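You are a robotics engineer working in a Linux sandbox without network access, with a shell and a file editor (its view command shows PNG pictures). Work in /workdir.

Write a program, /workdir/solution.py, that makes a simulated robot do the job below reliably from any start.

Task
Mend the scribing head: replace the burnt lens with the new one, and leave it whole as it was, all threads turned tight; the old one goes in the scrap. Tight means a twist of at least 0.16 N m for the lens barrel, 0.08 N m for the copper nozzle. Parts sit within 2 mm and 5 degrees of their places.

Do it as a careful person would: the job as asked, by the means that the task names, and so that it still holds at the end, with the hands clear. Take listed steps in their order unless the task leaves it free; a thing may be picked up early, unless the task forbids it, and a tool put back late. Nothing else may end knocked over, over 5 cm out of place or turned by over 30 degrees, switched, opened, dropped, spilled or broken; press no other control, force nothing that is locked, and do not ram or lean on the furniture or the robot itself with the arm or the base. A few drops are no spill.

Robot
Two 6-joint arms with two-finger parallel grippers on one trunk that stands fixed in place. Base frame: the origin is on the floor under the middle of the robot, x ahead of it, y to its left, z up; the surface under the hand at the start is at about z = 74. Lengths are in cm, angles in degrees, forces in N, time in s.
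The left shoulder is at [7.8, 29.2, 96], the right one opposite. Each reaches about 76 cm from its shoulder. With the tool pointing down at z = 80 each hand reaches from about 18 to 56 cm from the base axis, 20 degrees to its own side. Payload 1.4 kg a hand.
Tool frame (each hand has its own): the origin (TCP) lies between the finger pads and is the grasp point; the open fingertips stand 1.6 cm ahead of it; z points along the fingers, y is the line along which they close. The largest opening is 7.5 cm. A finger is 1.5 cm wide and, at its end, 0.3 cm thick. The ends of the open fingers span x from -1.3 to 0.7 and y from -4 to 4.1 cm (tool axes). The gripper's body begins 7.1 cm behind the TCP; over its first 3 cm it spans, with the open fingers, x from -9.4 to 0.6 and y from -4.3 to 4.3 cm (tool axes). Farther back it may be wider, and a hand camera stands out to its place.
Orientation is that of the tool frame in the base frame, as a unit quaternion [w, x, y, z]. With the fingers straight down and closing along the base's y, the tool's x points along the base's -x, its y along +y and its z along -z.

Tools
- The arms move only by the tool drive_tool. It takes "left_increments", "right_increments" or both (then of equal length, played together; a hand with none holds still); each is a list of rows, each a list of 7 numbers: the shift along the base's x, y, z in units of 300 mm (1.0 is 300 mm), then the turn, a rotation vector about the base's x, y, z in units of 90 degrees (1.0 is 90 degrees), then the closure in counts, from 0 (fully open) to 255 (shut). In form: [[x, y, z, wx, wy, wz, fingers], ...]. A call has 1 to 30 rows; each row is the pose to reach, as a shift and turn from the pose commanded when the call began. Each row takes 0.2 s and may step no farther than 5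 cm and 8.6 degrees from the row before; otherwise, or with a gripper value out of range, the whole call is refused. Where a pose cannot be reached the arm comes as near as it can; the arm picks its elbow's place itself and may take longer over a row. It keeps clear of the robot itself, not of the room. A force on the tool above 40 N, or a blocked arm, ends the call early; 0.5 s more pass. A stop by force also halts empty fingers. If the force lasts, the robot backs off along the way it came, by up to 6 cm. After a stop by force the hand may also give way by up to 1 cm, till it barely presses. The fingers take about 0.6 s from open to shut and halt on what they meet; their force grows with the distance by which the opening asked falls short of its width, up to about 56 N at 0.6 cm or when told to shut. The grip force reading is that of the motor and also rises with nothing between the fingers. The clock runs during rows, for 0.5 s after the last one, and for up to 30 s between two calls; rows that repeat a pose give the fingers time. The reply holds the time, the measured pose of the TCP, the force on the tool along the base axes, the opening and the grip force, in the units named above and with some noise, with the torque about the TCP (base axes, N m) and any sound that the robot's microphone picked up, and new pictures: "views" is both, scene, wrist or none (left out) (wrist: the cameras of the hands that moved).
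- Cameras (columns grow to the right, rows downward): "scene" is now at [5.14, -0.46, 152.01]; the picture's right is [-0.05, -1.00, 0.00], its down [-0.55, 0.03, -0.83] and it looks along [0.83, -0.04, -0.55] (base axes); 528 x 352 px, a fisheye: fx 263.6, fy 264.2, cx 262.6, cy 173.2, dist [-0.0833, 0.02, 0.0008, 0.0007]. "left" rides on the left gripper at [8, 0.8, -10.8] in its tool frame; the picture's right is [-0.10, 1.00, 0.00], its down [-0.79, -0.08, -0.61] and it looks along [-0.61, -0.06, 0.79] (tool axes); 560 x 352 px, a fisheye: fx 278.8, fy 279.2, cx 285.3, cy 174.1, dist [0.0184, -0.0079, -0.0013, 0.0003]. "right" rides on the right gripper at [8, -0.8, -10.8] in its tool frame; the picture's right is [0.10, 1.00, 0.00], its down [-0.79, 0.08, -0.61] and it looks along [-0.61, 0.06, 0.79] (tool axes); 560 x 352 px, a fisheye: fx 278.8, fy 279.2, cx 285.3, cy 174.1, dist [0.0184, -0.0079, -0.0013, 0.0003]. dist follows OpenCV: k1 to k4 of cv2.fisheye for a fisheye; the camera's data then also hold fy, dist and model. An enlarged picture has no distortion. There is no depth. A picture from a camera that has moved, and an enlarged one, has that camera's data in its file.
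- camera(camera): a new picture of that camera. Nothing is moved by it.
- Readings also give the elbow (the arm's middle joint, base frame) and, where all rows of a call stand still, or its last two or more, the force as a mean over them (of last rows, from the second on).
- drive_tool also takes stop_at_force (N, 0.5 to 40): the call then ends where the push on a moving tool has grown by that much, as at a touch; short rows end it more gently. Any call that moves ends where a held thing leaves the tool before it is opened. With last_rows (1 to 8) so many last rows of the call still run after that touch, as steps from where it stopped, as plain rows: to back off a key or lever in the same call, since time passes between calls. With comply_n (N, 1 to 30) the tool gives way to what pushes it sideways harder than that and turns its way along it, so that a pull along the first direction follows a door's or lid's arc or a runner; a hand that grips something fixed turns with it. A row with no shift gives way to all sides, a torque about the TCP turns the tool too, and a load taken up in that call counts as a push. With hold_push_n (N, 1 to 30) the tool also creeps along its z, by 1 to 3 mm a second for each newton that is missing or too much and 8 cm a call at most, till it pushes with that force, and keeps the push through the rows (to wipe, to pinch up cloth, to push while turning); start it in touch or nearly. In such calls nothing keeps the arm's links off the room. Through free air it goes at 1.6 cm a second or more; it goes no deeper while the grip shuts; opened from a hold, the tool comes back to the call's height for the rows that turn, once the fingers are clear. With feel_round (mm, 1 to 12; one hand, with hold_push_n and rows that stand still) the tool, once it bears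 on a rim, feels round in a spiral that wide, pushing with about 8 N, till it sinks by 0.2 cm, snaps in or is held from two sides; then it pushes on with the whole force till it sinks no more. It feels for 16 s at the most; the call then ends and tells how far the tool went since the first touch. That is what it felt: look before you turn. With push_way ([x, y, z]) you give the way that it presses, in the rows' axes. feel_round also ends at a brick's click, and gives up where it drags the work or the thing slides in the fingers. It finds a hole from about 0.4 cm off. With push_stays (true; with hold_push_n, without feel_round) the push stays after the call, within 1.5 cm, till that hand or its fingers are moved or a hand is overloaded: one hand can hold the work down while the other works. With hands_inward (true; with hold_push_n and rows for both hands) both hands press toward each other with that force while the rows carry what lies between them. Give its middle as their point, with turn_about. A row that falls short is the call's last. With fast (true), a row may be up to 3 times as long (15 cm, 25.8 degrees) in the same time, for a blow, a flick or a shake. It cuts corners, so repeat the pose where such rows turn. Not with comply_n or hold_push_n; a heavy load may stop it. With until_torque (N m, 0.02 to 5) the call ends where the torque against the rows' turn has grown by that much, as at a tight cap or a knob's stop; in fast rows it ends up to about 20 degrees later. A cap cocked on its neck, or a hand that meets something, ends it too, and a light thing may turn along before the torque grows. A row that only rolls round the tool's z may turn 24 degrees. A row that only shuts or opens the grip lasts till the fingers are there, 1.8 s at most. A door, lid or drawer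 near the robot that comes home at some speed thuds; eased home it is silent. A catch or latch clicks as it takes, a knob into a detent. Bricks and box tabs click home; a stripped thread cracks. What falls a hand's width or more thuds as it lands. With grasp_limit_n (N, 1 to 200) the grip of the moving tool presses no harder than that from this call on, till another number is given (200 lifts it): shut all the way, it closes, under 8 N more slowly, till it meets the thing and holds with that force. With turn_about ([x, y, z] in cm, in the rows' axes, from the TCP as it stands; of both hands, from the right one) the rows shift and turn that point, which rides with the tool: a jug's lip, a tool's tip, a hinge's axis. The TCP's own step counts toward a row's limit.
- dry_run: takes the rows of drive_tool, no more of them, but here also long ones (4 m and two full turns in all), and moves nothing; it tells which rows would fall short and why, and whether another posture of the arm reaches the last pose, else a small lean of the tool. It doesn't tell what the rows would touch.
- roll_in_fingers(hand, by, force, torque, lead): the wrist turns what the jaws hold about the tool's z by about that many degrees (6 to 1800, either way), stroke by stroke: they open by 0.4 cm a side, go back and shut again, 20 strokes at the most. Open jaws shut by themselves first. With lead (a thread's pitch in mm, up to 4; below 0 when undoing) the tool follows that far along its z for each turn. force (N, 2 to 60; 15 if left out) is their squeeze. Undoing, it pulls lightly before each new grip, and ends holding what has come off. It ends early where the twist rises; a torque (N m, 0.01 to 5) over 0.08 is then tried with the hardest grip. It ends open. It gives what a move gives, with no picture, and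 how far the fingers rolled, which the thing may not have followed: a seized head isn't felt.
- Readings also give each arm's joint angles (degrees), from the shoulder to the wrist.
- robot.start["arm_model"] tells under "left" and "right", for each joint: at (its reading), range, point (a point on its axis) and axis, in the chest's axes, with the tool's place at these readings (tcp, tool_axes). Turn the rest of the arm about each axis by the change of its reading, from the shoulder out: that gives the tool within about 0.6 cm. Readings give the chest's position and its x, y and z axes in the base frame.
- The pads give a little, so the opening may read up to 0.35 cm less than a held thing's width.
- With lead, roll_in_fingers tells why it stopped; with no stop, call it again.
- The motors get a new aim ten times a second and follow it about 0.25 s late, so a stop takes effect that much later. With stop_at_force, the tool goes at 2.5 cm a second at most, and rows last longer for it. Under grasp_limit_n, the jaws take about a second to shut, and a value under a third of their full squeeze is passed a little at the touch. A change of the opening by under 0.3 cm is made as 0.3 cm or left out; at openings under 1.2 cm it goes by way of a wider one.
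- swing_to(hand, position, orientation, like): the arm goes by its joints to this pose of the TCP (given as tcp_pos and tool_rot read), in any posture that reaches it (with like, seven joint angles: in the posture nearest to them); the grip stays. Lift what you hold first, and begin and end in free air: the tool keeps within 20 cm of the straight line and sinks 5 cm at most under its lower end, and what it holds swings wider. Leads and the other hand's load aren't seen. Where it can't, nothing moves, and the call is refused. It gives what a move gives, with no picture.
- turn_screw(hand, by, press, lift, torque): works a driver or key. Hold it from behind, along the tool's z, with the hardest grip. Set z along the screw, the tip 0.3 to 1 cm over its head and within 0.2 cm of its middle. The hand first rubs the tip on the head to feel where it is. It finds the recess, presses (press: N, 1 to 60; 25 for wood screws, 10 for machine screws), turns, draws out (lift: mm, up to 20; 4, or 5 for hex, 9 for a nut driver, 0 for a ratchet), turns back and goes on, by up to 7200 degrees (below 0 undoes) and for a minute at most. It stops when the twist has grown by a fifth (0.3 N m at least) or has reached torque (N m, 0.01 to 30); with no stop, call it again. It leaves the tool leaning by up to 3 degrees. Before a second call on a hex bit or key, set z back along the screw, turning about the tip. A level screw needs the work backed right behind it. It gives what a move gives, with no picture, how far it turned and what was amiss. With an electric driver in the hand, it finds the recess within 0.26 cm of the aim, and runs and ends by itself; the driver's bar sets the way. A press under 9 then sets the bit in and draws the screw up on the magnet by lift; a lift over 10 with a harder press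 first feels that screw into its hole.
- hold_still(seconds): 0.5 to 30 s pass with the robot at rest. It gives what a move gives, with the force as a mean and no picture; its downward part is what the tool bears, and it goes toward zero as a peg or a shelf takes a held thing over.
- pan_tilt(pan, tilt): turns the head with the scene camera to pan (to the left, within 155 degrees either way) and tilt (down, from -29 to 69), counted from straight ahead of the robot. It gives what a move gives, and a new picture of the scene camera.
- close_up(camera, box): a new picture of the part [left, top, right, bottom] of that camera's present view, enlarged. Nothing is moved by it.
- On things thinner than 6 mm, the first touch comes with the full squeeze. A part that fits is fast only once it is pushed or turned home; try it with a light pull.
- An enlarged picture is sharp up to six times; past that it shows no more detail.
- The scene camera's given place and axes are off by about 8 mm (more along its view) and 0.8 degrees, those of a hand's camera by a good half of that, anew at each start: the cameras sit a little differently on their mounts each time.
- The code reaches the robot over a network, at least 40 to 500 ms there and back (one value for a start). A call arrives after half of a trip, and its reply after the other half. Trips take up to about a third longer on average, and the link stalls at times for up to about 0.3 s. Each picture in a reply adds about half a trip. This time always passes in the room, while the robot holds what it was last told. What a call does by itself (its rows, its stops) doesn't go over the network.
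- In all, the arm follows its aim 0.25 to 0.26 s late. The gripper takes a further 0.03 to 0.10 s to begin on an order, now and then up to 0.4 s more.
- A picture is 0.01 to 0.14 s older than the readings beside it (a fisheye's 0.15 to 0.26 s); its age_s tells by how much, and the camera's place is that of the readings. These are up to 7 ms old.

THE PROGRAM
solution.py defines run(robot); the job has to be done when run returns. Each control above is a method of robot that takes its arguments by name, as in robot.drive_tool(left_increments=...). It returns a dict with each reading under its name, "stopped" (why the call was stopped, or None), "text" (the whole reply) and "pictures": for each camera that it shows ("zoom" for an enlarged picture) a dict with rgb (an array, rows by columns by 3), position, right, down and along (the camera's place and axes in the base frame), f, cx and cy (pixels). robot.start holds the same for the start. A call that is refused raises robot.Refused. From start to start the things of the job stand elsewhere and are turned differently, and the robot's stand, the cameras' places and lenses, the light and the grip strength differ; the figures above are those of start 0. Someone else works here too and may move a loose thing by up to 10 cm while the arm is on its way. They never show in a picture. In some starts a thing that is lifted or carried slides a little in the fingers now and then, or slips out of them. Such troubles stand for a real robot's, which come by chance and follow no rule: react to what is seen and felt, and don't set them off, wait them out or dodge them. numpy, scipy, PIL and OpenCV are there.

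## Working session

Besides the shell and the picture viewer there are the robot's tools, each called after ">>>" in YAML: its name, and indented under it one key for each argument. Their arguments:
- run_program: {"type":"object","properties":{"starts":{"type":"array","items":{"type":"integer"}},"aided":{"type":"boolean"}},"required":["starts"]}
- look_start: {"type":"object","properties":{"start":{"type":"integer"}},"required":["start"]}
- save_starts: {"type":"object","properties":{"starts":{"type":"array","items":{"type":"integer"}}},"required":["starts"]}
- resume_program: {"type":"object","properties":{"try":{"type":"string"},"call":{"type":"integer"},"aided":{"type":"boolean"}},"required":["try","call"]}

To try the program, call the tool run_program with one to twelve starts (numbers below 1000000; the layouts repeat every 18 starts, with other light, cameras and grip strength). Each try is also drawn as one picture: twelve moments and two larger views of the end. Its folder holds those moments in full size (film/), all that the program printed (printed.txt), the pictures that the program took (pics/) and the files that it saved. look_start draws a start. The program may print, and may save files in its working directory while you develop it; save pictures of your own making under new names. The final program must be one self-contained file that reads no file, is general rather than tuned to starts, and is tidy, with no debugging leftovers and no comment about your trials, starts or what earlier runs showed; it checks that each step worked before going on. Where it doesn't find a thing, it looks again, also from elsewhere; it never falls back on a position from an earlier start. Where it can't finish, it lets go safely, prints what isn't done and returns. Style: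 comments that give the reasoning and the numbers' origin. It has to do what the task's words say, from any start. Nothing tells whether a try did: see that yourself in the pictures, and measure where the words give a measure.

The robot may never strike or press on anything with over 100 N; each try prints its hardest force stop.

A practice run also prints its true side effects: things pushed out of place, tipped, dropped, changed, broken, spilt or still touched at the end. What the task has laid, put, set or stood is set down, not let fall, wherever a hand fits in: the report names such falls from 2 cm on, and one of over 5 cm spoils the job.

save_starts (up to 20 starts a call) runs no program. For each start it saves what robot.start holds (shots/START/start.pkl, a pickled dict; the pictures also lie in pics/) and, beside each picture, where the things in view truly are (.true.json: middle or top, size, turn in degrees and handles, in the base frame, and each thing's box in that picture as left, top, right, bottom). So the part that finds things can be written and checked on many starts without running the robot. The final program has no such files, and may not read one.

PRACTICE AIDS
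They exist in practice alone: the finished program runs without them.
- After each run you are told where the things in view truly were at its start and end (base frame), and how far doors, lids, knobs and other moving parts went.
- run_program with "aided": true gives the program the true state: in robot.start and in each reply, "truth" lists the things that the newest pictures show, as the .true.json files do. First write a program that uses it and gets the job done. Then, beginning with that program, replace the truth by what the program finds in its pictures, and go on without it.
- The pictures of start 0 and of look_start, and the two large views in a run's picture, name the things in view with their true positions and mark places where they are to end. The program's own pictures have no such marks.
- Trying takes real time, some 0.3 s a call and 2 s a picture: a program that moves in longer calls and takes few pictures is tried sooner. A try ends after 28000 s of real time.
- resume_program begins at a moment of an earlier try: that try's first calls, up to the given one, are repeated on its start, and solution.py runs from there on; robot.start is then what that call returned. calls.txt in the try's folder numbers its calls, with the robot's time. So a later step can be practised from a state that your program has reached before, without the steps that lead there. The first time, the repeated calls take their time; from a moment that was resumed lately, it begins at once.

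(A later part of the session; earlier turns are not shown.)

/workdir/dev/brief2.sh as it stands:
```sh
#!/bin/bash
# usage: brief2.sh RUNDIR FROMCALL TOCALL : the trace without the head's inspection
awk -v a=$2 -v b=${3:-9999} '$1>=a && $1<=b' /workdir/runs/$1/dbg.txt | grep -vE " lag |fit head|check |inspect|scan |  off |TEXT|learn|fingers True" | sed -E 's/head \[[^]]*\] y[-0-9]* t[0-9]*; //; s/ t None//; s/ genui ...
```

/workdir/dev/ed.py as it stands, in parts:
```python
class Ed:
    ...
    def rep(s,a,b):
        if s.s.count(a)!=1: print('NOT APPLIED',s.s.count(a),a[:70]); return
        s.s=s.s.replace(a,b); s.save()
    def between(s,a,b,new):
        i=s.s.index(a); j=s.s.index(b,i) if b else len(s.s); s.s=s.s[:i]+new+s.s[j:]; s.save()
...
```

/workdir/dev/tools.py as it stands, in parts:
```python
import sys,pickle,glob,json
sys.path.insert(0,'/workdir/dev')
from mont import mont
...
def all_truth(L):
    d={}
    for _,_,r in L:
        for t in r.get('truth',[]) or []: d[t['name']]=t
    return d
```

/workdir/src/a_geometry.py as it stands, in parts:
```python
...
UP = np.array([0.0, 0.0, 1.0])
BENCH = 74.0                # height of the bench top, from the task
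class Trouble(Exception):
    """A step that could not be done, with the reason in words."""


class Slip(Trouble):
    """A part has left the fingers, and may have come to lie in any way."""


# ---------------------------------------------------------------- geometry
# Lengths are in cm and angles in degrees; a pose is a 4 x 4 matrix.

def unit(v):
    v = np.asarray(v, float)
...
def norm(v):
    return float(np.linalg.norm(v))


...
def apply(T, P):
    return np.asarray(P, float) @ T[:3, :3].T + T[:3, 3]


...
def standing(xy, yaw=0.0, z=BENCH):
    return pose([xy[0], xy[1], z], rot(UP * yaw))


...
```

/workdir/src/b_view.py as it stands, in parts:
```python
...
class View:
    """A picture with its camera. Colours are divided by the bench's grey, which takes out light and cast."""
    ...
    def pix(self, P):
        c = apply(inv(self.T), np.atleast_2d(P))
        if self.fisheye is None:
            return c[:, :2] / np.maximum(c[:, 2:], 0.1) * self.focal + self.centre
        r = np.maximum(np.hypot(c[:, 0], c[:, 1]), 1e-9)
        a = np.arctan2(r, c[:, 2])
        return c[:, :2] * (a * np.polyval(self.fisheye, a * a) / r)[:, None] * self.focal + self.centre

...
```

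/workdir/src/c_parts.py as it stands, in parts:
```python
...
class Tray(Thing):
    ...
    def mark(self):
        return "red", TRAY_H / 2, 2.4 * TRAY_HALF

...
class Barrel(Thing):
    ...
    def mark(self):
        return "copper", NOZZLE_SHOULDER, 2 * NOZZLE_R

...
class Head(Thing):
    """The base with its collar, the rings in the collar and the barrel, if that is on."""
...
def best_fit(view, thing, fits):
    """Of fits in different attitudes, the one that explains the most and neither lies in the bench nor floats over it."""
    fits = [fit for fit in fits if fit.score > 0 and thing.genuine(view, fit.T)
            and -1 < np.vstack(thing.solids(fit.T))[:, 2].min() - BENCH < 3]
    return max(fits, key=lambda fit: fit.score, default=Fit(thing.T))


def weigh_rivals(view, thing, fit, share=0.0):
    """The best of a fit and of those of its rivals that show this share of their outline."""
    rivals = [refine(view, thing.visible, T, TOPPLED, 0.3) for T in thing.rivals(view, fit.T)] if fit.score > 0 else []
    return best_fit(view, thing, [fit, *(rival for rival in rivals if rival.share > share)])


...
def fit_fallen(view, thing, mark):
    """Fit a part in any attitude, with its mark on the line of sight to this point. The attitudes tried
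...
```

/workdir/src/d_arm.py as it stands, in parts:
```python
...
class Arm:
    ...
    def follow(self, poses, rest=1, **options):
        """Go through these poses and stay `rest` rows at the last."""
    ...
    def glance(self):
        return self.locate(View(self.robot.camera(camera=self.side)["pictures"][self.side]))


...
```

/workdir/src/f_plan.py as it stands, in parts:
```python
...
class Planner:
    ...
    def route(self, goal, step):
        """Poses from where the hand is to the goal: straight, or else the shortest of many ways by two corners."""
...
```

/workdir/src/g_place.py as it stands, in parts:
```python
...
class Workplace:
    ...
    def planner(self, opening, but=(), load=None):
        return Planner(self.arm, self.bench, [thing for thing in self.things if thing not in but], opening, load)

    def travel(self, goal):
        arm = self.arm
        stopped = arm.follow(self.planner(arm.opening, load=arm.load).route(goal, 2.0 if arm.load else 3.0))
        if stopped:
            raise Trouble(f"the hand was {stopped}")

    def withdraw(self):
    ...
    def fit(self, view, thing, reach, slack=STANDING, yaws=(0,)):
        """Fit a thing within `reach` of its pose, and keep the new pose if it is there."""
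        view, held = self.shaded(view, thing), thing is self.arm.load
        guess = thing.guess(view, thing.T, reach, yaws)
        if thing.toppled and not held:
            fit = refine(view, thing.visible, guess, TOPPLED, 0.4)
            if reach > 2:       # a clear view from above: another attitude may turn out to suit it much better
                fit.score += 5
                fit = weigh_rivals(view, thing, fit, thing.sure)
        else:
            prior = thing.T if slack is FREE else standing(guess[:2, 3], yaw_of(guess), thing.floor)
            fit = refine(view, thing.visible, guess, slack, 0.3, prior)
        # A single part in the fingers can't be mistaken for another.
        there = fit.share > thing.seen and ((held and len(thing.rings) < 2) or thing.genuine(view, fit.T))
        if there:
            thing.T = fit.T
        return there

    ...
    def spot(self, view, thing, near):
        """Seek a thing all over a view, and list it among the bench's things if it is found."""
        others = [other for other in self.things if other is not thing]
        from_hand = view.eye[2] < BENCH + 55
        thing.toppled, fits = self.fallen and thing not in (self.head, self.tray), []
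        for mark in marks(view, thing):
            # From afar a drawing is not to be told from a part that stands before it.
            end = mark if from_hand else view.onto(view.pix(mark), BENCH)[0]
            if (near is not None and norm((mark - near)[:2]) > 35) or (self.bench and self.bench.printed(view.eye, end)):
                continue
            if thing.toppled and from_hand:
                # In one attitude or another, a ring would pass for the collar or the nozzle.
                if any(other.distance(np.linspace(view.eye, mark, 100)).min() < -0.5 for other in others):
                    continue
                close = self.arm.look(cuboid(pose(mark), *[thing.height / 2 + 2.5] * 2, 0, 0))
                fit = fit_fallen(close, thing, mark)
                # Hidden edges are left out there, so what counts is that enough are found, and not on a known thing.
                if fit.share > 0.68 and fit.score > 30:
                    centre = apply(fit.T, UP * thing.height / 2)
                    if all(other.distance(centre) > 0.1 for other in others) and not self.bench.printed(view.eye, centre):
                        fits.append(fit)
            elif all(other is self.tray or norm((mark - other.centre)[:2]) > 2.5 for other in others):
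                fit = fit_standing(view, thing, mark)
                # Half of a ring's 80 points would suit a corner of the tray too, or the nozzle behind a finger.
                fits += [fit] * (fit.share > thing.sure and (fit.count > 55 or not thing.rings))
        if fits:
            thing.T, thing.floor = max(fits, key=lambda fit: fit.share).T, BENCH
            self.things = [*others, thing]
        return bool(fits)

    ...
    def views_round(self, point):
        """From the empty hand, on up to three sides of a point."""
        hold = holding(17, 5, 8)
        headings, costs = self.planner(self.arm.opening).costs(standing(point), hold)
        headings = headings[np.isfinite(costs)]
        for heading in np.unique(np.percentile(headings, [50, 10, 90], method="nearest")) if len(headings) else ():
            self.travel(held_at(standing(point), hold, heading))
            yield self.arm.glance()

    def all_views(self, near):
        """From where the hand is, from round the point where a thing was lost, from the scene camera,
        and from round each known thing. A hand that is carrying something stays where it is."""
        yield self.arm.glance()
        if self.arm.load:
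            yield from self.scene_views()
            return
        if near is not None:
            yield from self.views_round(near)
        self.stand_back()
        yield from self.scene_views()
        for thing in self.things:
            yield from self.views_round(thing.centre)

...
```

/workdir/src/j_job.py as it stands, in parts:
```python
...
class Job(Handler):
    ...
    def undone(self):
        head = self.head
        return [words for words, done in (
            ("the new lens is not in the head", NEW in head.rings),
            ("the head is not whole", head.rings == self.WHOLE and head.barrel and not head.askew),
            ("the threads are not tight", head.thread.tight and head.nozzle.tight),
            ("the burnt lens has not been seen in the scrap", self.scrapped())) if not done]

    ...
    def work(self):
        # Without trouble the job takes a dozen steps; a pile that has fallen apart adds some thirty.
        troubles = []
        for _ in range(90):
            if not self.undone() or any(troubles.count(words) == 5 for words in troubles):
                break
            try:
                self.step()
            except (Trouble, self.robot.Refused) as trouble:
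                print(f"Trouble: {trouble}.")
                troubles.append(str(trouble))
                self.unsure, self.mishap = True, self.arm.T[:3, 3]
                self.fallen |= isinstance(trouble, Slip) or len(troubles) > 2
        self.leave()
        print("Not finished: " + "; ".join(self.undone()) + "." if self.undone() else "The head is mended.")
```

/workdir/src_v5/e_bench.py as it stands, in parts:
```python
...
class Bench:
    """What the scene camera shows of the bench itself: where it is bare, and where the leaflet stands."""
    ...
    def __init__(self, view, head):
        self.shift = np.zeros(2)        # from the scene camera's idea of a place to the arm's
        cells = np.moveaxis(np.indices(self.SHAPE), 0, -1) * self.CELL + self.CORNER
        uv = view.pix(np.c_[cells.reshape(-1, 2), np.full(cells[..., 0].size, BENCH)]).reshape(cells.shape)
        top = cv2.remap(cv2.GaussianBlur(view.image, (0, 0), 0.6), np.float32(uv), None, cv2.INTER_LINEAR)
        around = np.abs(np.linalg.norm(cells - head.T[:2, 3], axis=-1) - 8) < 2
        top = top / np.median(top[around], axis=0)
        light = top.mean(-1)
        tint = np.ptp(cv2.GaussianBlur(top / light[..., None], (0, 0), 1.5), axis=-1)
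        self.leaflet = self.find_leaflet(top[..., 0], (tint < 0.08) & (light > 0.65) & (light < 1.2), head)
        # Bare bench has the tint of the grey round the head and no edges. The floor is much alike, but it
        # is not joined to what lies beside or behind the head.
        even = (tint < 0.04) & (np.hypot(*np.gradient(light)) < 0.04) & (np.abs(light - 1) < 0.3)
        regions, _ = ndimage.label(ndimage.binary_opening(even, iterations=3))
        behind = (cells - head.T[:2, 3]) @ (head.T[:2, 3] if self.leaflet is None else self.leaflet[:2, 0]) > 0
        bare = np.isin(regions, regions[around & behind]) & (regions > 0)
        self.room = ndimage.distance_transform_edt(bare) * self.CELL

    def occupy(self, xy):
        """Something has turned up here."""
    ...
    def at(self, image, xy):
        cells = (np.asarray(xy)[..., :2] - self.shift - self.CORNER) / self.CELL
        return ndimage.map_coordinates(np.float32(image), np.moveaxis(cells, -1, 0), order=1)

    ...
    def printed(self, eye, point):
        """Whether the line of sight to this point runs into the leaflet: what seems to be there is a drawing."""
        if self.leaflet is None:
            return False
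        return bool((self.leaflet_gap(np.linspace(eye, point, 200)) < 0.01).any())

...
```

View /workdir/pics/m1.png

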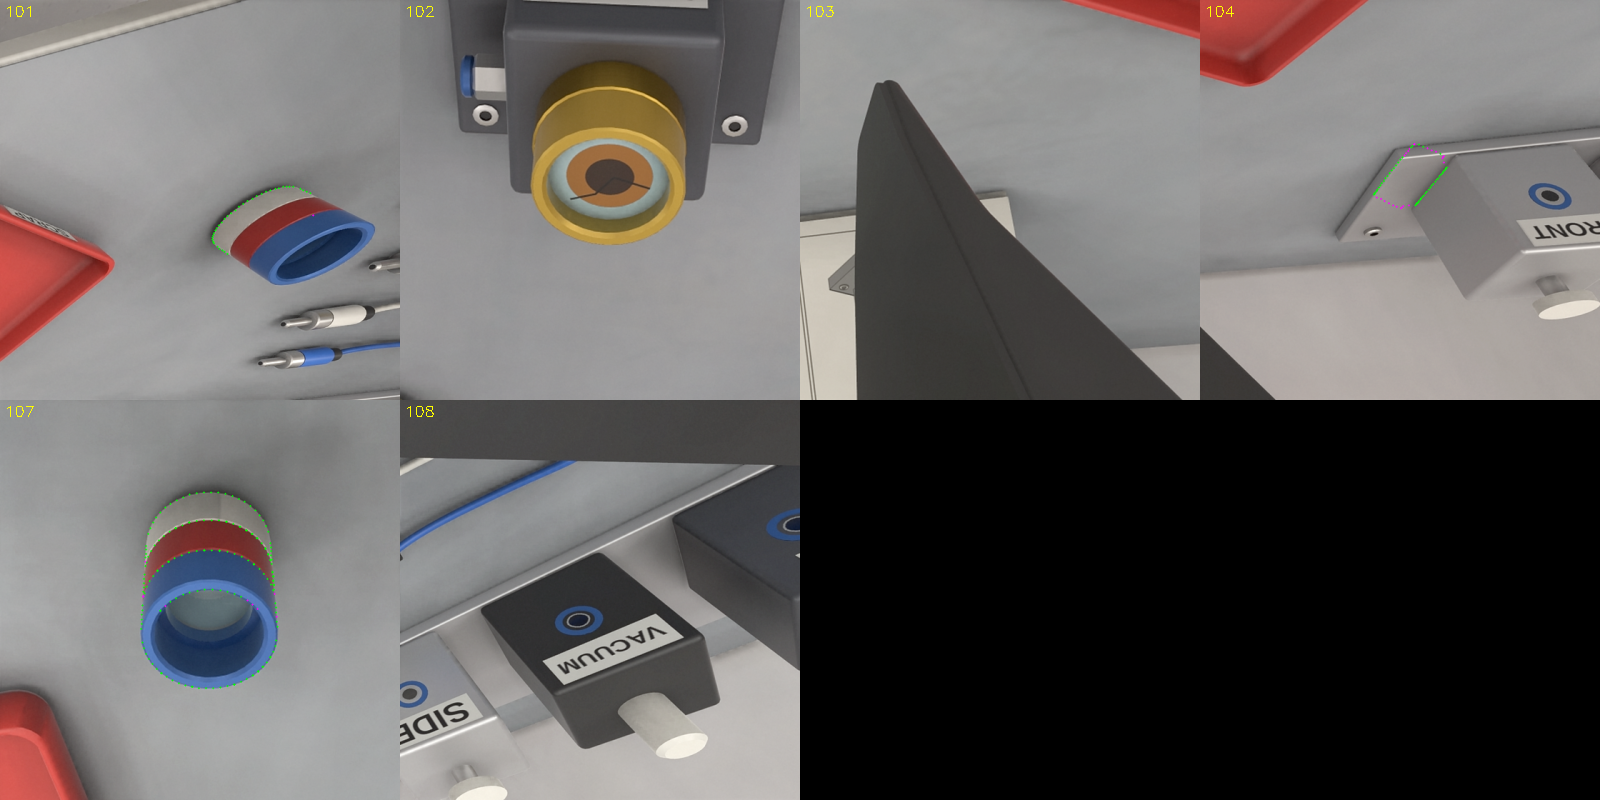

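View /workdir/pics/m.png

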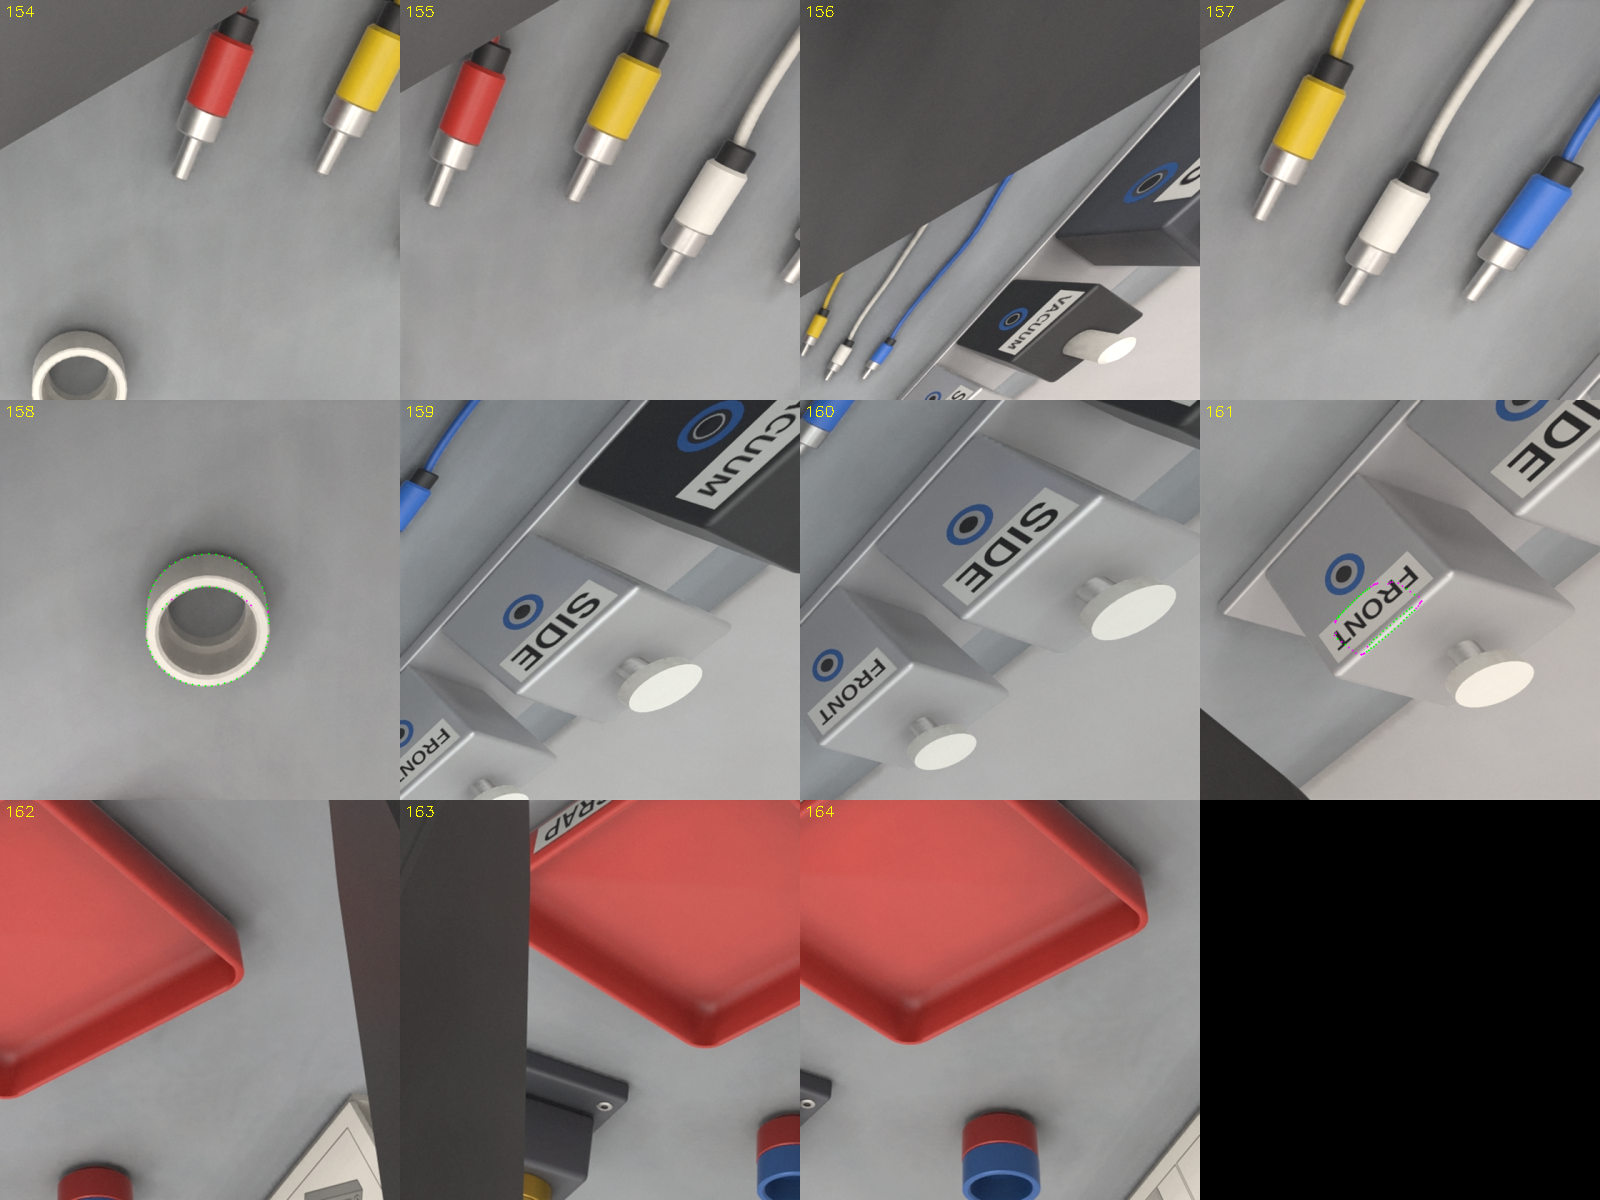

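```bash
cd /workdir; python3 - <<'E'
import sys; sys.path.insert(0,'/workdir/dev')
from ed import Ed
e=Ed('a_geometry.py')
e.rep('''    """A step that could not be done, with the reason in words."""

''','''    """A step that could not be done, with the reason in words."""

    patience = 5    # the job is given up when the same has happened so often


class Bump(Trouble):
    """The arm has run into something that is not on its map."""

    patience = 2

''')
e=Ed('e_bench.py')
e.rep('''        self.room = ndimage.distance_transform_edt(bare) * self.CELL
''','''        self.room = ndimage.distance_transform_edt(bare) * self.CELL
        self.open = ndimage.distance_transform_edt(~bare) * self.CELL < 5       # where a part might roll to
''')
e=Ed('g_place.py')
e.rep('''        stopped = arm.follow(self.planner(arm.opening, load=arm.load).route(goal, 2.0 if arm.load else 3.0))
        if stopped:
            raise Trouble(f"the hand was {stopped}")
''','''        if arm.follow(self.planner(arm.opening, load=arm.load).route(goal, 2.0 if arm.load else 3.0)):
            self.things = [thing for thing in self.things if not thing.toppled]     # it may have gone for a false find
            raise Bump("the arm was stopped on its way")
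''')
e.rep('''                fit = weigh_rivals(view, thing, fit, thing.sure)
''','''                fit = weigh_rivals(view, thing, fit, thing.sure)
                if fit.share < thing.sure:
                    fit = best_fit(view, thing, [fit, fit_fallen(view, thing, apply(thing.T, UP * thing.mark()[1]))])
''')
e.rep('''            if thing.toppled and from_hand:
''','''            # The valves have white knobs and plates, which nearly pass for the spacer.
            white = thing.mark()[0] == "white"
            if white and near is not None and not self.bench.at(self.bench.open, mark[None])[0]:
                continue
            if thing.toppled and from_hand:
''')
e.rep('''                if fit.share > 0.68 and fit.score > 30:
''','''                if fit.share > (0.82 if white and norm((mark - near)[:2]) > 15 else 0.68) and fit.score > 30:
''')
e.rep('''        yield self.arm.glance()
        if self.arm.load:
''','''        if self.arm.load or not self.fallen:
            yield self.arm.glance()
        if self.arm.load:
''')
e.rep('''        """From where the hand is, from round the point where a thing was lost, from the scene camera,
        and from round each known thing. A hand that is carrying something stays where it is."""''','''        """From where the hand is, from round the point where a thing was lost, from the scene camera,
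        and from round each known thing. A hand that is carrying something stays where it is, and fallen
        parts are sought from close by first.""" '''.rstrip())
e=Ed('j_job.py')
e.rep('''            if not self.undone() or any(troubles.count(words) == 5 for words in troubles):
''','''            if not self.undone():
''')
e.rep('''                self.fallen |= isinstance(trouble, Slip) or len(troubles) > 2
''','''                self.fallen |= isinstance(trouble, Slip) or len(troubles) > 2
                if troubles.count(str(trouble)) == getattr(trouble, "patience", Trouble.patience):
                    break
''')
E
cat > /tmp/b.py <<'E'
import sys; sys.path.insert(0,'/workdir/dev')
from tools import *
ims=[]
for run in ('046_start189','046_start187','046_start190'):
    L=pickle.load(open(f'/workdir/runs/{run}/log.pkl','rb')); t=all_truth(L[:12])
    v=View([x for n,_,x in L if n=='pan_tilt'][0]['pictures']['scene']); h=Head([],None); h.T=standing(t['scribing head']['centre'])
    b=Bench(v,h)
    cells=np.moveaxis(np.indices(b.SHAPE),0,-1)*b.CELL+b.CORNER
    uv=v.pix(np.c_[cells.reshape(-1,2),np.full(cells[...,0].size,BENCH)]).reshape(cells.shape)
    top=cv2.remap(v.rgb,np.float32(uv),None,cv2.INTER_LINEAR); top[~b.open]//=3; top[b.room>0,1]=200
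    if run.endswith('189'): print(b.at(b.open,np.array([[29.9,47.8],[41,26],[43.6,32.8],[26,15]])))
    ims.append(cv2.resize(top[::-1,::-1],None,fx=2,fy=2))
cv2.imwrite('/workdir/pics/m.png',np.hstack(ims)[...,::-1])
E
python3 /tmp/b.py
```

```text
[0. 1. 1. 1.]
```

View /workdir/pics/m.png

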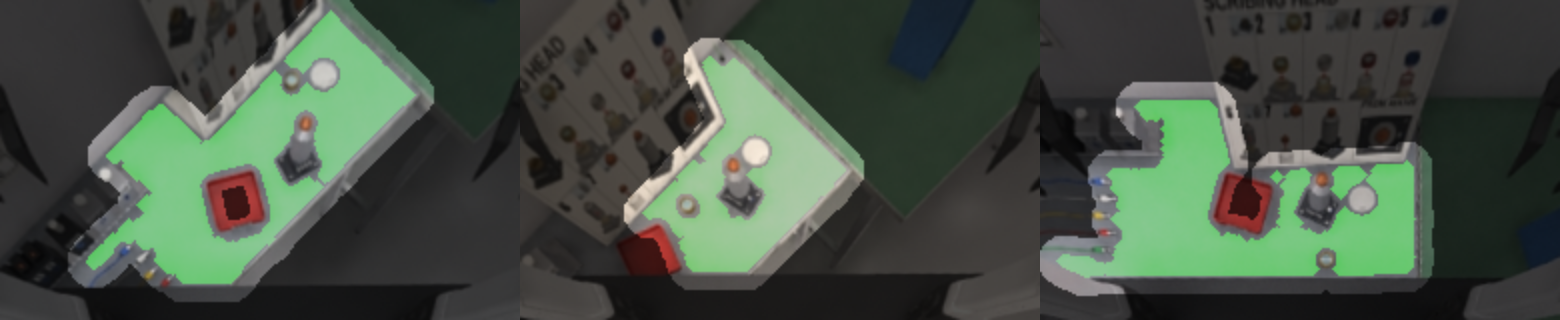

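```bash
cd /workdir; python3 - <<'E'
import sys; sys.path.insert(0,'/workdir/dev')
from ed import Ed
e=Ed('e_bench.py')
e.rep('''        self.open = ndimage.distance_transform_edt(~bare) * self.CELL < 5       # where a part might roll to
''','''        # A part that falls stays within 3 cm of bare bench, or on something that stands amid it.
        self.open = ndimage.binary_fill_holes(ndimage.distance_transform_edt(~bare) * self.CELL < 3)
''')
E
python3 /tmp/b.py; sed -n '/def spot/,/return bool(fits)/p' src/g_place.py; sed -n '/def work/,$p' src/j_job.py
```

```text
[0. 1. 1. 1.]
    def spot(self, view, thing, near):
        """Seek a thing all over a view, and list it among the bench's things if it is found."""
        others = [other for other in self.things if other is not thing]
        from_hand = view.eye[2] < BENCH + 55
        thing.toppled, fits = self.fallen and thing not in (self.head, self.tray), []
        for mark in marks(view, thing):
            # From afar a drawing is not to be told from a part that stands before it.
            end = mark if from_hand else view.onto(view.pix(mark), BENCH)[0]
            if (near is not None and norm((mark - near)[:2]) > 35) or (self.bench and self.bench.printed(view.eye, end)):
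                continue
            # The valves have white knobs and plates, which nearly pass for the spacer.
            white = thing.mark()[0] == "white"
            if white and near is not None and not self.bench.at(self.bench.open, mark[None])[0]:
                continue
            if thing.toppled and from_hand:
                # In one attitude or another, a ring would pass for the collar or the nozzle.
                if any(other.distance(np.linspace(view.eye, mark, 100)).min() < -0.5 for other in others):
                    continue
                close = self.arm.look(cuboid(pose(mark), *[thing.height / 2 + 2.5] * 2, 0, 0))
                fit = fit_fallen(close, thing, mark)
                # Hidden edges are left out there, so what counts is that enough are found, and not on a known thing.
                if fit.share > (0.82 if white and norm((mark - near)[:2]) > 15 else 0.68) and fit.score > 30:
                    centre = apply(fit.T, UP * thing.height / 2)
                    if all(other.distance(centre) > 0.1 for other in others) and not self.bench.printed(view.eye, centre):
                        fits.append(fit)
            elif all(other is self.tray or norm((mark - other.centre)[:2]) > 2.5 for other in others):
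                fit = fit_standing(view, thing, mark)
                # Half of a ring's 80 points would suit a corner of the tray too, or the nozzle behind a finger.
                fits += [fit] * (fit.share > thing.sure and (fit.count > 55 or not thing.rings))
        if fits:
            thing.T, thing.floor = max(fits, key=lambda fit: fit.share).T, BENCH
            self.things = [*others, thing]
        return bool(fits)
    def work(self):
        # Without trouble the job takes a dozen steps; a pile that has fallen apart adds some thirty.
        troubles = []
        for _ in range(90):
            if not self.undone():
                break
            try:
                self.step()
            except (Trouble, self.robot.Refused) as trouble:
                print(f"Trouble: {trouble}.")
                troubles.append(str(trouble))
                self.unsure, self.mishap = True, self.arm.T[:3, 3]
                self.fallen |= isinstance(trouble, Slip) or len(troubles) > 2
                if troubles.count(str(trouble)) == getattr(trouble, "patience", Trouble.patience):
                    break
        self.leave()
        print("Not finished: " + "; ".join(self.undone()) + "." if self.undone() else "The head is mended.")
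```

View /workdir/pics/m.png

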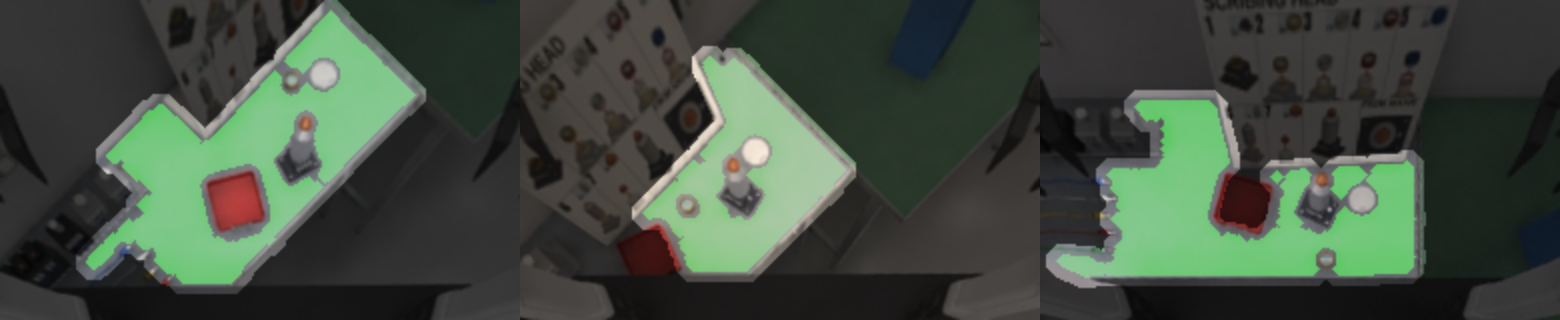

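```bash
cd /workdir; python3 - <<'E'
import sys; sys.path.insert(0,'/workdir/dev')
from ed import Ed
e=Ed('g_place.py')
e.between('            if (near is not None and norm((mark - near)[:2]) > 35)','            if thing.toppled and from_hand:','''            away = 0 if near is None else norm((mark - near)[:2])
            if away > 35 or (self.bench and self.bench.printed(view.eye, end)):
                continue
            # The valves at the bench's side have white knobs and plates, which nearly pass for the spacer.
            suspect = thing.mark()[0] == "white" and away > 15
            if suspect and not self.bench.at(self.bench.open, mark[None])[0]:
                continue
''')
e.rep("(0.82 if white and norm((mark - near)[:2]) > 15 else 0.68)","(0.82 if suspect else 0.68)")
e=Ed('e_bench.py')
e.rep('''        # A part that falls stays within 3 cm of bare bench, or on something that stands amid it.
        self.open = ndimage.binary_fill_holes(ndimage.distance_transform_edt(~bare) * self.CELL < 3)
''','''        self.open = ndimage.distance_transform_edt(~bare) * self.CELL < 3       # where a ring may roll to
''')
E
(echo "SEED=1; SIZES=[4,4,3]; TILTS=[0,12,-12,20,-20]"; cat dev/r6.py) > /tmp/r.py; dev/mk.sh dev/trace.py /tmp/r.py; cd dev; OMP_NUM_THREADS=1 python3 mock.py q 3; cd ..; dev/brief2.sh 046_start188 86 135 | cut -c1-150
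```

```text
The head is mended.
3 right ok 21s rows 939 calls 134 looks 55 
 87 fit burnt lens with what is on it 0.48 d [0.08 0.04 0.03 0.23 -0.96 0. ] at [49.24 -34.98 76.09] gFalse
 87 fit burnt lens with what is on it 0.48 d [0.08 0.04 0.03 0.23 -0.96 0. ] at [49.24 -34.98 76.09] gFalse
 87 !! the burnt lens with what is on it has slid in the fingers
 87 set_down burnt lens with what is on it
 87 route 1 to [46.97 -34.94 78.64] hd -7 lean 15 clear 3.8
 89 fit burnt lens with what is on it 0.52 d [-0.04 0.04 0.15 -0.07 -1.88 -0. ] at [47.04 -34.88 76.02] gFalse
 89 fit burnt lens with what is on it 0.52 d [-0.04 0.04 0.15 -0.07 -1.88 -0. ] at [47.04 -34.88 76.02] gFalse
 94 fit burnt lens with what is on it 0.80 d [-0.14 -0.07 -1.35 -0.95 0.82 0.07] at [47.07 -35.01 72.65] gFalse
 94 !! the burnt lens with what is on it is not where or as it was
 96 route 9 to [40.87 -10.51 92.04] hd 29 lean 15 clear 4.5
 98 fit burnt lens 0.95 d [0.03 -0.04 -0.04 -0.42 0.35 -0. ] at [47.25 -7.25 78.67] gTrue
 98 TRUE spacer [48.4, -35.0, 74.9] t0; cover [48.4, -35.0, 76.3] t0; gas [48.4, -34.9, 77.7] t0; burnt [48.3, -7.2, 79.7] t0
 98 find_missing 
 101 route 16 to [44.62 -26.63 92. ] hd -87 lean 5 clear 6.3
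 104 spot spacer ring with what is on it 3 [47.3 -34.8 76.2] axis [0.01 -0. 1. ] toppled True
 104 TRUE spacer [48.4, -35.0, 74.9] t0; cover [48.4, -35.0, 76.3] t0; gas [48.4, -34.9, 77.7] t0; burnt [48.3, -7.2, 79.7] t0
 104 pick spacer ring with what is on it
 105 route 12 to [45.5 -34.6 82.49] hd -7 lean 14 clear 2.6
 107 fit spacer ring with what is on it 0.99 d [-0.16 -0.18 0.06 -0.97 0.31 0.2 ] at [47.09 -35. 73.97] gTrue
 109 fit spacer ring with what is on it 0.92 d [0.01 0.04 0.08 0.07 -0.38 0.3 ] at [47.1 -34.97 74.06] gTrue
 110 squeeze (15, 3.49) True 3.43
 111 set_down spacer ring with what is on it t 210.2
 111 route 1 to [47. -35.18 78.49] hd -7 lean 15 clear 3.9
 113 fit spacer ring with what is on it 0.99 d [0.06 0.06 0.02 0.12 -0.04 0.02] at [47.25 -35.13 75.89] gTrue
 118 fit spacer ring with what is on it 0.97 d [-0.06 0.03 0.06 -1.05 0.75 0.09] at [47.17 -35.19 74.06] gTrue
 118 TRUE spacer [48.4, -35.2, 74.9] t0; cover [48.4, -35.2, 76.3] t0; gas [48.5, -35.2, 77.7] t0; burnt [48.3, -7.2, 79.7] t0
 118 pick burnt lens
 119 route 13 to [46.22 -7.74 84.57] hd 29 lean 15 clear 1.6
 124 squeeze (15, 3.49) True 3.43
 126 set_down burnt lens t 234.7
 126 route 12 to [51.17 -21.1 78.47] hd 51 lean 15 clear 1.2
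 128 fit burnt lens 1.00 d [-0.04 -0.06 0.07 -0.55 -0.24 0. ] at [51.19 -21.09 76.11] gTrue
 133 fit burnt lens 0.94 d [-0. -0.06 0.08 -0.76 0.22 0.01] at [51.26 -21.06 74.08] gTrue
 133 TRUE spacer [48.4, -35.2, 74.9] t0; cover [48.4, -35.2, 76.3] t0; gas [48.5, -35.2, 77.7] t0; burnt [52.4, -21.1, 74.9] t0
 133 pick new lens head
 134 route 12 to [59.15 -14.19 79.61] hd 17 lean 24 clear 1.6
```

```bash
cd /workdir; ls; wc -l src/*.py solution.py; tail -60 solution.py; ls runs 2>/dev/null | tail -3
```

```text
dev
pics
runs
shots
solution.py
solution_v5.py
src
src_v1
src_v2
src_v3
src_v4
src_v5
start0
   156 src/a_geometry.py
   236 src/b_view.py
   484 src/c_parts.py
   275 src/d_arm.py
    68 src/e_bench.py
   101 src/f_plan.py
   234 src/g_place.py
   375 src/h_hands.py
    89 src/i_wrench.py
   226 src/j_job.py
     2 src/z_run.py
  2361 solution.py
  4607 total
def fit(self,view,thing,reach,*a,**k):
    T0=thing.T; r=_fit(self,view,thing,reach,*a,**k); f=LASTFIT[0]
    if thing.toppled and thing is not self.arm.load and reach>2: f=LASTBEST[0]
    v=self.shaded(view,thing)
    say('fit',thing.name,f'{f.share:.2f}','d',gap(f.T,T0),'at',f.T[:3,3],*(('genuine',thing.genuine(v,f.T)) if isinstance(thing,Pile) else ()))
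    FITS.append((len(LOG)-1,thing.name,f.share,v.T,thing.visible(v,f.T),f.T,T0,v.covers,(list(thing.rings),bool(getattr(thing,'barrel',0))),getattr(thing,'rim',0)))
    return r
Workplace.fit=fit
def _sent(arm,r,rows,**k):
    if r or 'short' in arm.reply['text'] or 'sound' in arm.reply['text'] or 'heard' in arm.reply['text']: say('TEXT',[l for l in arm.reply['text'].split('\n') if l and not l.startswith(('left_','right_','chest','head pan','clock','left joints','right joints'))])
_wrap(Arm,'send',_sent,True)
def _followed(arm,r,poses,**k):
    if norm(gap(arm.read,arm.command)[:3])>0.3 or abs(arm.force[2])>3.5 or abs(arm.moment[2])>0.12 or k.get('rest',1)>1 or r: say('lag',gap(arm.read,arm.command),'F',arm.force,'M',arm.moment[2],'hd',round(heading_of(arm.T),1),'z',arm.T[2,3].round(2))
_wrap(Arm,'follow',_followed,True)
_wrap(Arm,'squeeze',lambda arm,r,*a:say('squeeze',a,r,arm.opening),True)
_wrap(Arm,'find_fingers',lambda arm,r:say('fingers',r,arm.mount_error),True)
_wrap(Arm,'learn',lambda arm,r,v,f,s:say('learn',f'{f.share:.2f}',s,'pred',gap(r,f.T),'at',r[:3,3],'trust',arm.trust),True)
_wrap(Planner,'route',lambda p,r,goal,step:say('route',len(r),'to',goal[:3,3],'hd',round(heading_of(goal)),'lean',round(angle_between(goal[:3,2],-UP)),'clear',p.clearance(r).min().round(1)),True)
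_wrap(Wrench,'release',lambda w,r,h:say('release: undone',round(w.thread.undone),'dragged',round(w.head.dragged),'k',w.stiffness),True)
_wrap(Wrench,'twist',lambda w,r:say('twist',r,'undone',round(w.thread.undone)),True)
_wrap(Job,'came_along',lambda j,r,o,p:say('along',r),True)
_wrap(Job,'off_seat',lambda j,r,p:say('off',r),True)
_wrap(Job,'check_head',lambda j,r,v:say('check',r,[x[:3] for x in j.head.rings],bool(j.head.barrel),'askew',j.head.askew),True)
_wrap(Workplace,'spot',lambda j,r,v,t,n:r and say('spot',t.name,len(t.rings),t.centre.round(1),'axis',t.T[:3,2].round(2),'toppled',t.toppled),True)
_wrap(Workplace,'scan',lambda j,r,v,things,*a:say('scan',r,[(t.name,len(t.rings),t.T[:3,3].round(1).tolist()) for t in things if t in j.things]),True)
for _n in 'survey calibrate seek pick set_down put_on unscrew tighten inspect find_missing leave make_room draw_clear'.split():
    if hasattr(Job,_n): _wrap(Job,_n,None if _n in('seek','calibrate','pick') else _truth)
def traced(robot,main,**k):
    robot=SPY[0]=Spy(robot,**k)
    try: main(robot)
    except Exception: 
        print('FAILED',traceback.format_exc().strip().split('\n')[-1][-150:]); say(' < '.join(f'{f.name}:{f.lineno}' for f in traceback.extract_tb(sys.exc_info()[2])[::-1] if f.name!='g'),sys.exc_info()[1])
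    finally: save(); pickle.dump(FITS,open('fits.pkl','wb'))
SEED=1; SIZES=[4,4,3]; TILTS=[0,12,-12,20,-20]
# the bottom ring stays behind and the fingers catch the rest, tilted
def run(robot):
    rng=np.random.default_rng(int(abs(robot.start['left_joint angles'][0]*1000+robot.start['left_contact_force'][0]*10))+SEED)
    size=SIZES[rng.integers(len(SIZES))]; tilt=rng.choice(TILTS); state={}
    _pick=Job.pick; _sq=Arm.squeeze
    def pick(self,part,goal):
        if 'done' in state or len(part.rings)!=size: return _pick(self,part,goal)
        def sq(arm,force,width):
            Arm.squeeze=_sq; state['done']=1; state['hold']=inv(arm.T)@part.T; start=arm.aim
            up=lifted(start,1.4); turn=up@pose([0,0,1])@pose(R=rot([0,tilt,0]))@pose([0,0,-1])
            arm.move(turn,0.5); r=_sq(arm,force,width); arm.move(lifted(turn,1.0),0.4); arm.move(lifted(up,1.0),0.4)
            print('CAUGHT',len(LOG),size,'tilt',tilt); return r
        Arm.squeeze=sq
        try: _pick(self,part,goal)
        finally: Arm.squeeze=_sq
        part.hold=state['hold']
    Job.pick=pick
    _step=Job.step; nowhere=[0]
    def step(self):
        try: _step(self)
        except Trouble as e:
            nowhere[0]+='nowhere' in str(e) or 'out of reach' in str(e)
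            if nowhere[0]>=3: raise RuntimeError(str(e))
            raise
    Job.step=step
    traced(robot,lambda robot:Job(robot).work())
046_start188
046_start189
046_start190
```

```bash
cd /workdir; (echo "SEED=1; SIZES=[4,4,3]; TILTS=[0,12,-12,20,-20]"; cat dev/r6.py) > /tmp/r.py; dev/mk.sh dev/trace.py /tmp/r.py; wc -l solution.py; cat dev/mk.sh; cat dev/brief2.sh; python3 -c "import solution"
```

```text
2361 solution.py
#!/bin/bash
# usage: mk.sh experiment.py
cd /workdir; cat src/[a-y]_*.py dev/dbg.py "$@" > solution.py; python3 -c "import ast;ast.parse(open('/workdir/solution.py').read())"
#!/bin/bash
# usage: brief2.sh RUNDIR FROMCALL TOCALL : the trace without the head's inspection
awk -v a=$2 -v b=${3:-9999} '$1>=a && $1<=b' /workdir/runs/$1/dbg.txt | grep -vE " lag |fit head|check |inspect|scan |  off |TEXT|learn|fingers True" | sed -E 's/head \[[^]]*\] y[-0-9]* t[0-9]*; //; s/ t None//; s/ genuine / g/; s/  +/ /g; s/\[ /[/g; s/ y-?[0-9]+ t/ t/g; s/barrel \[[^]]*\] t0;? ?//; s/lens \[[^]]*\] t0; //' | cut -c1-${4:-170}
```

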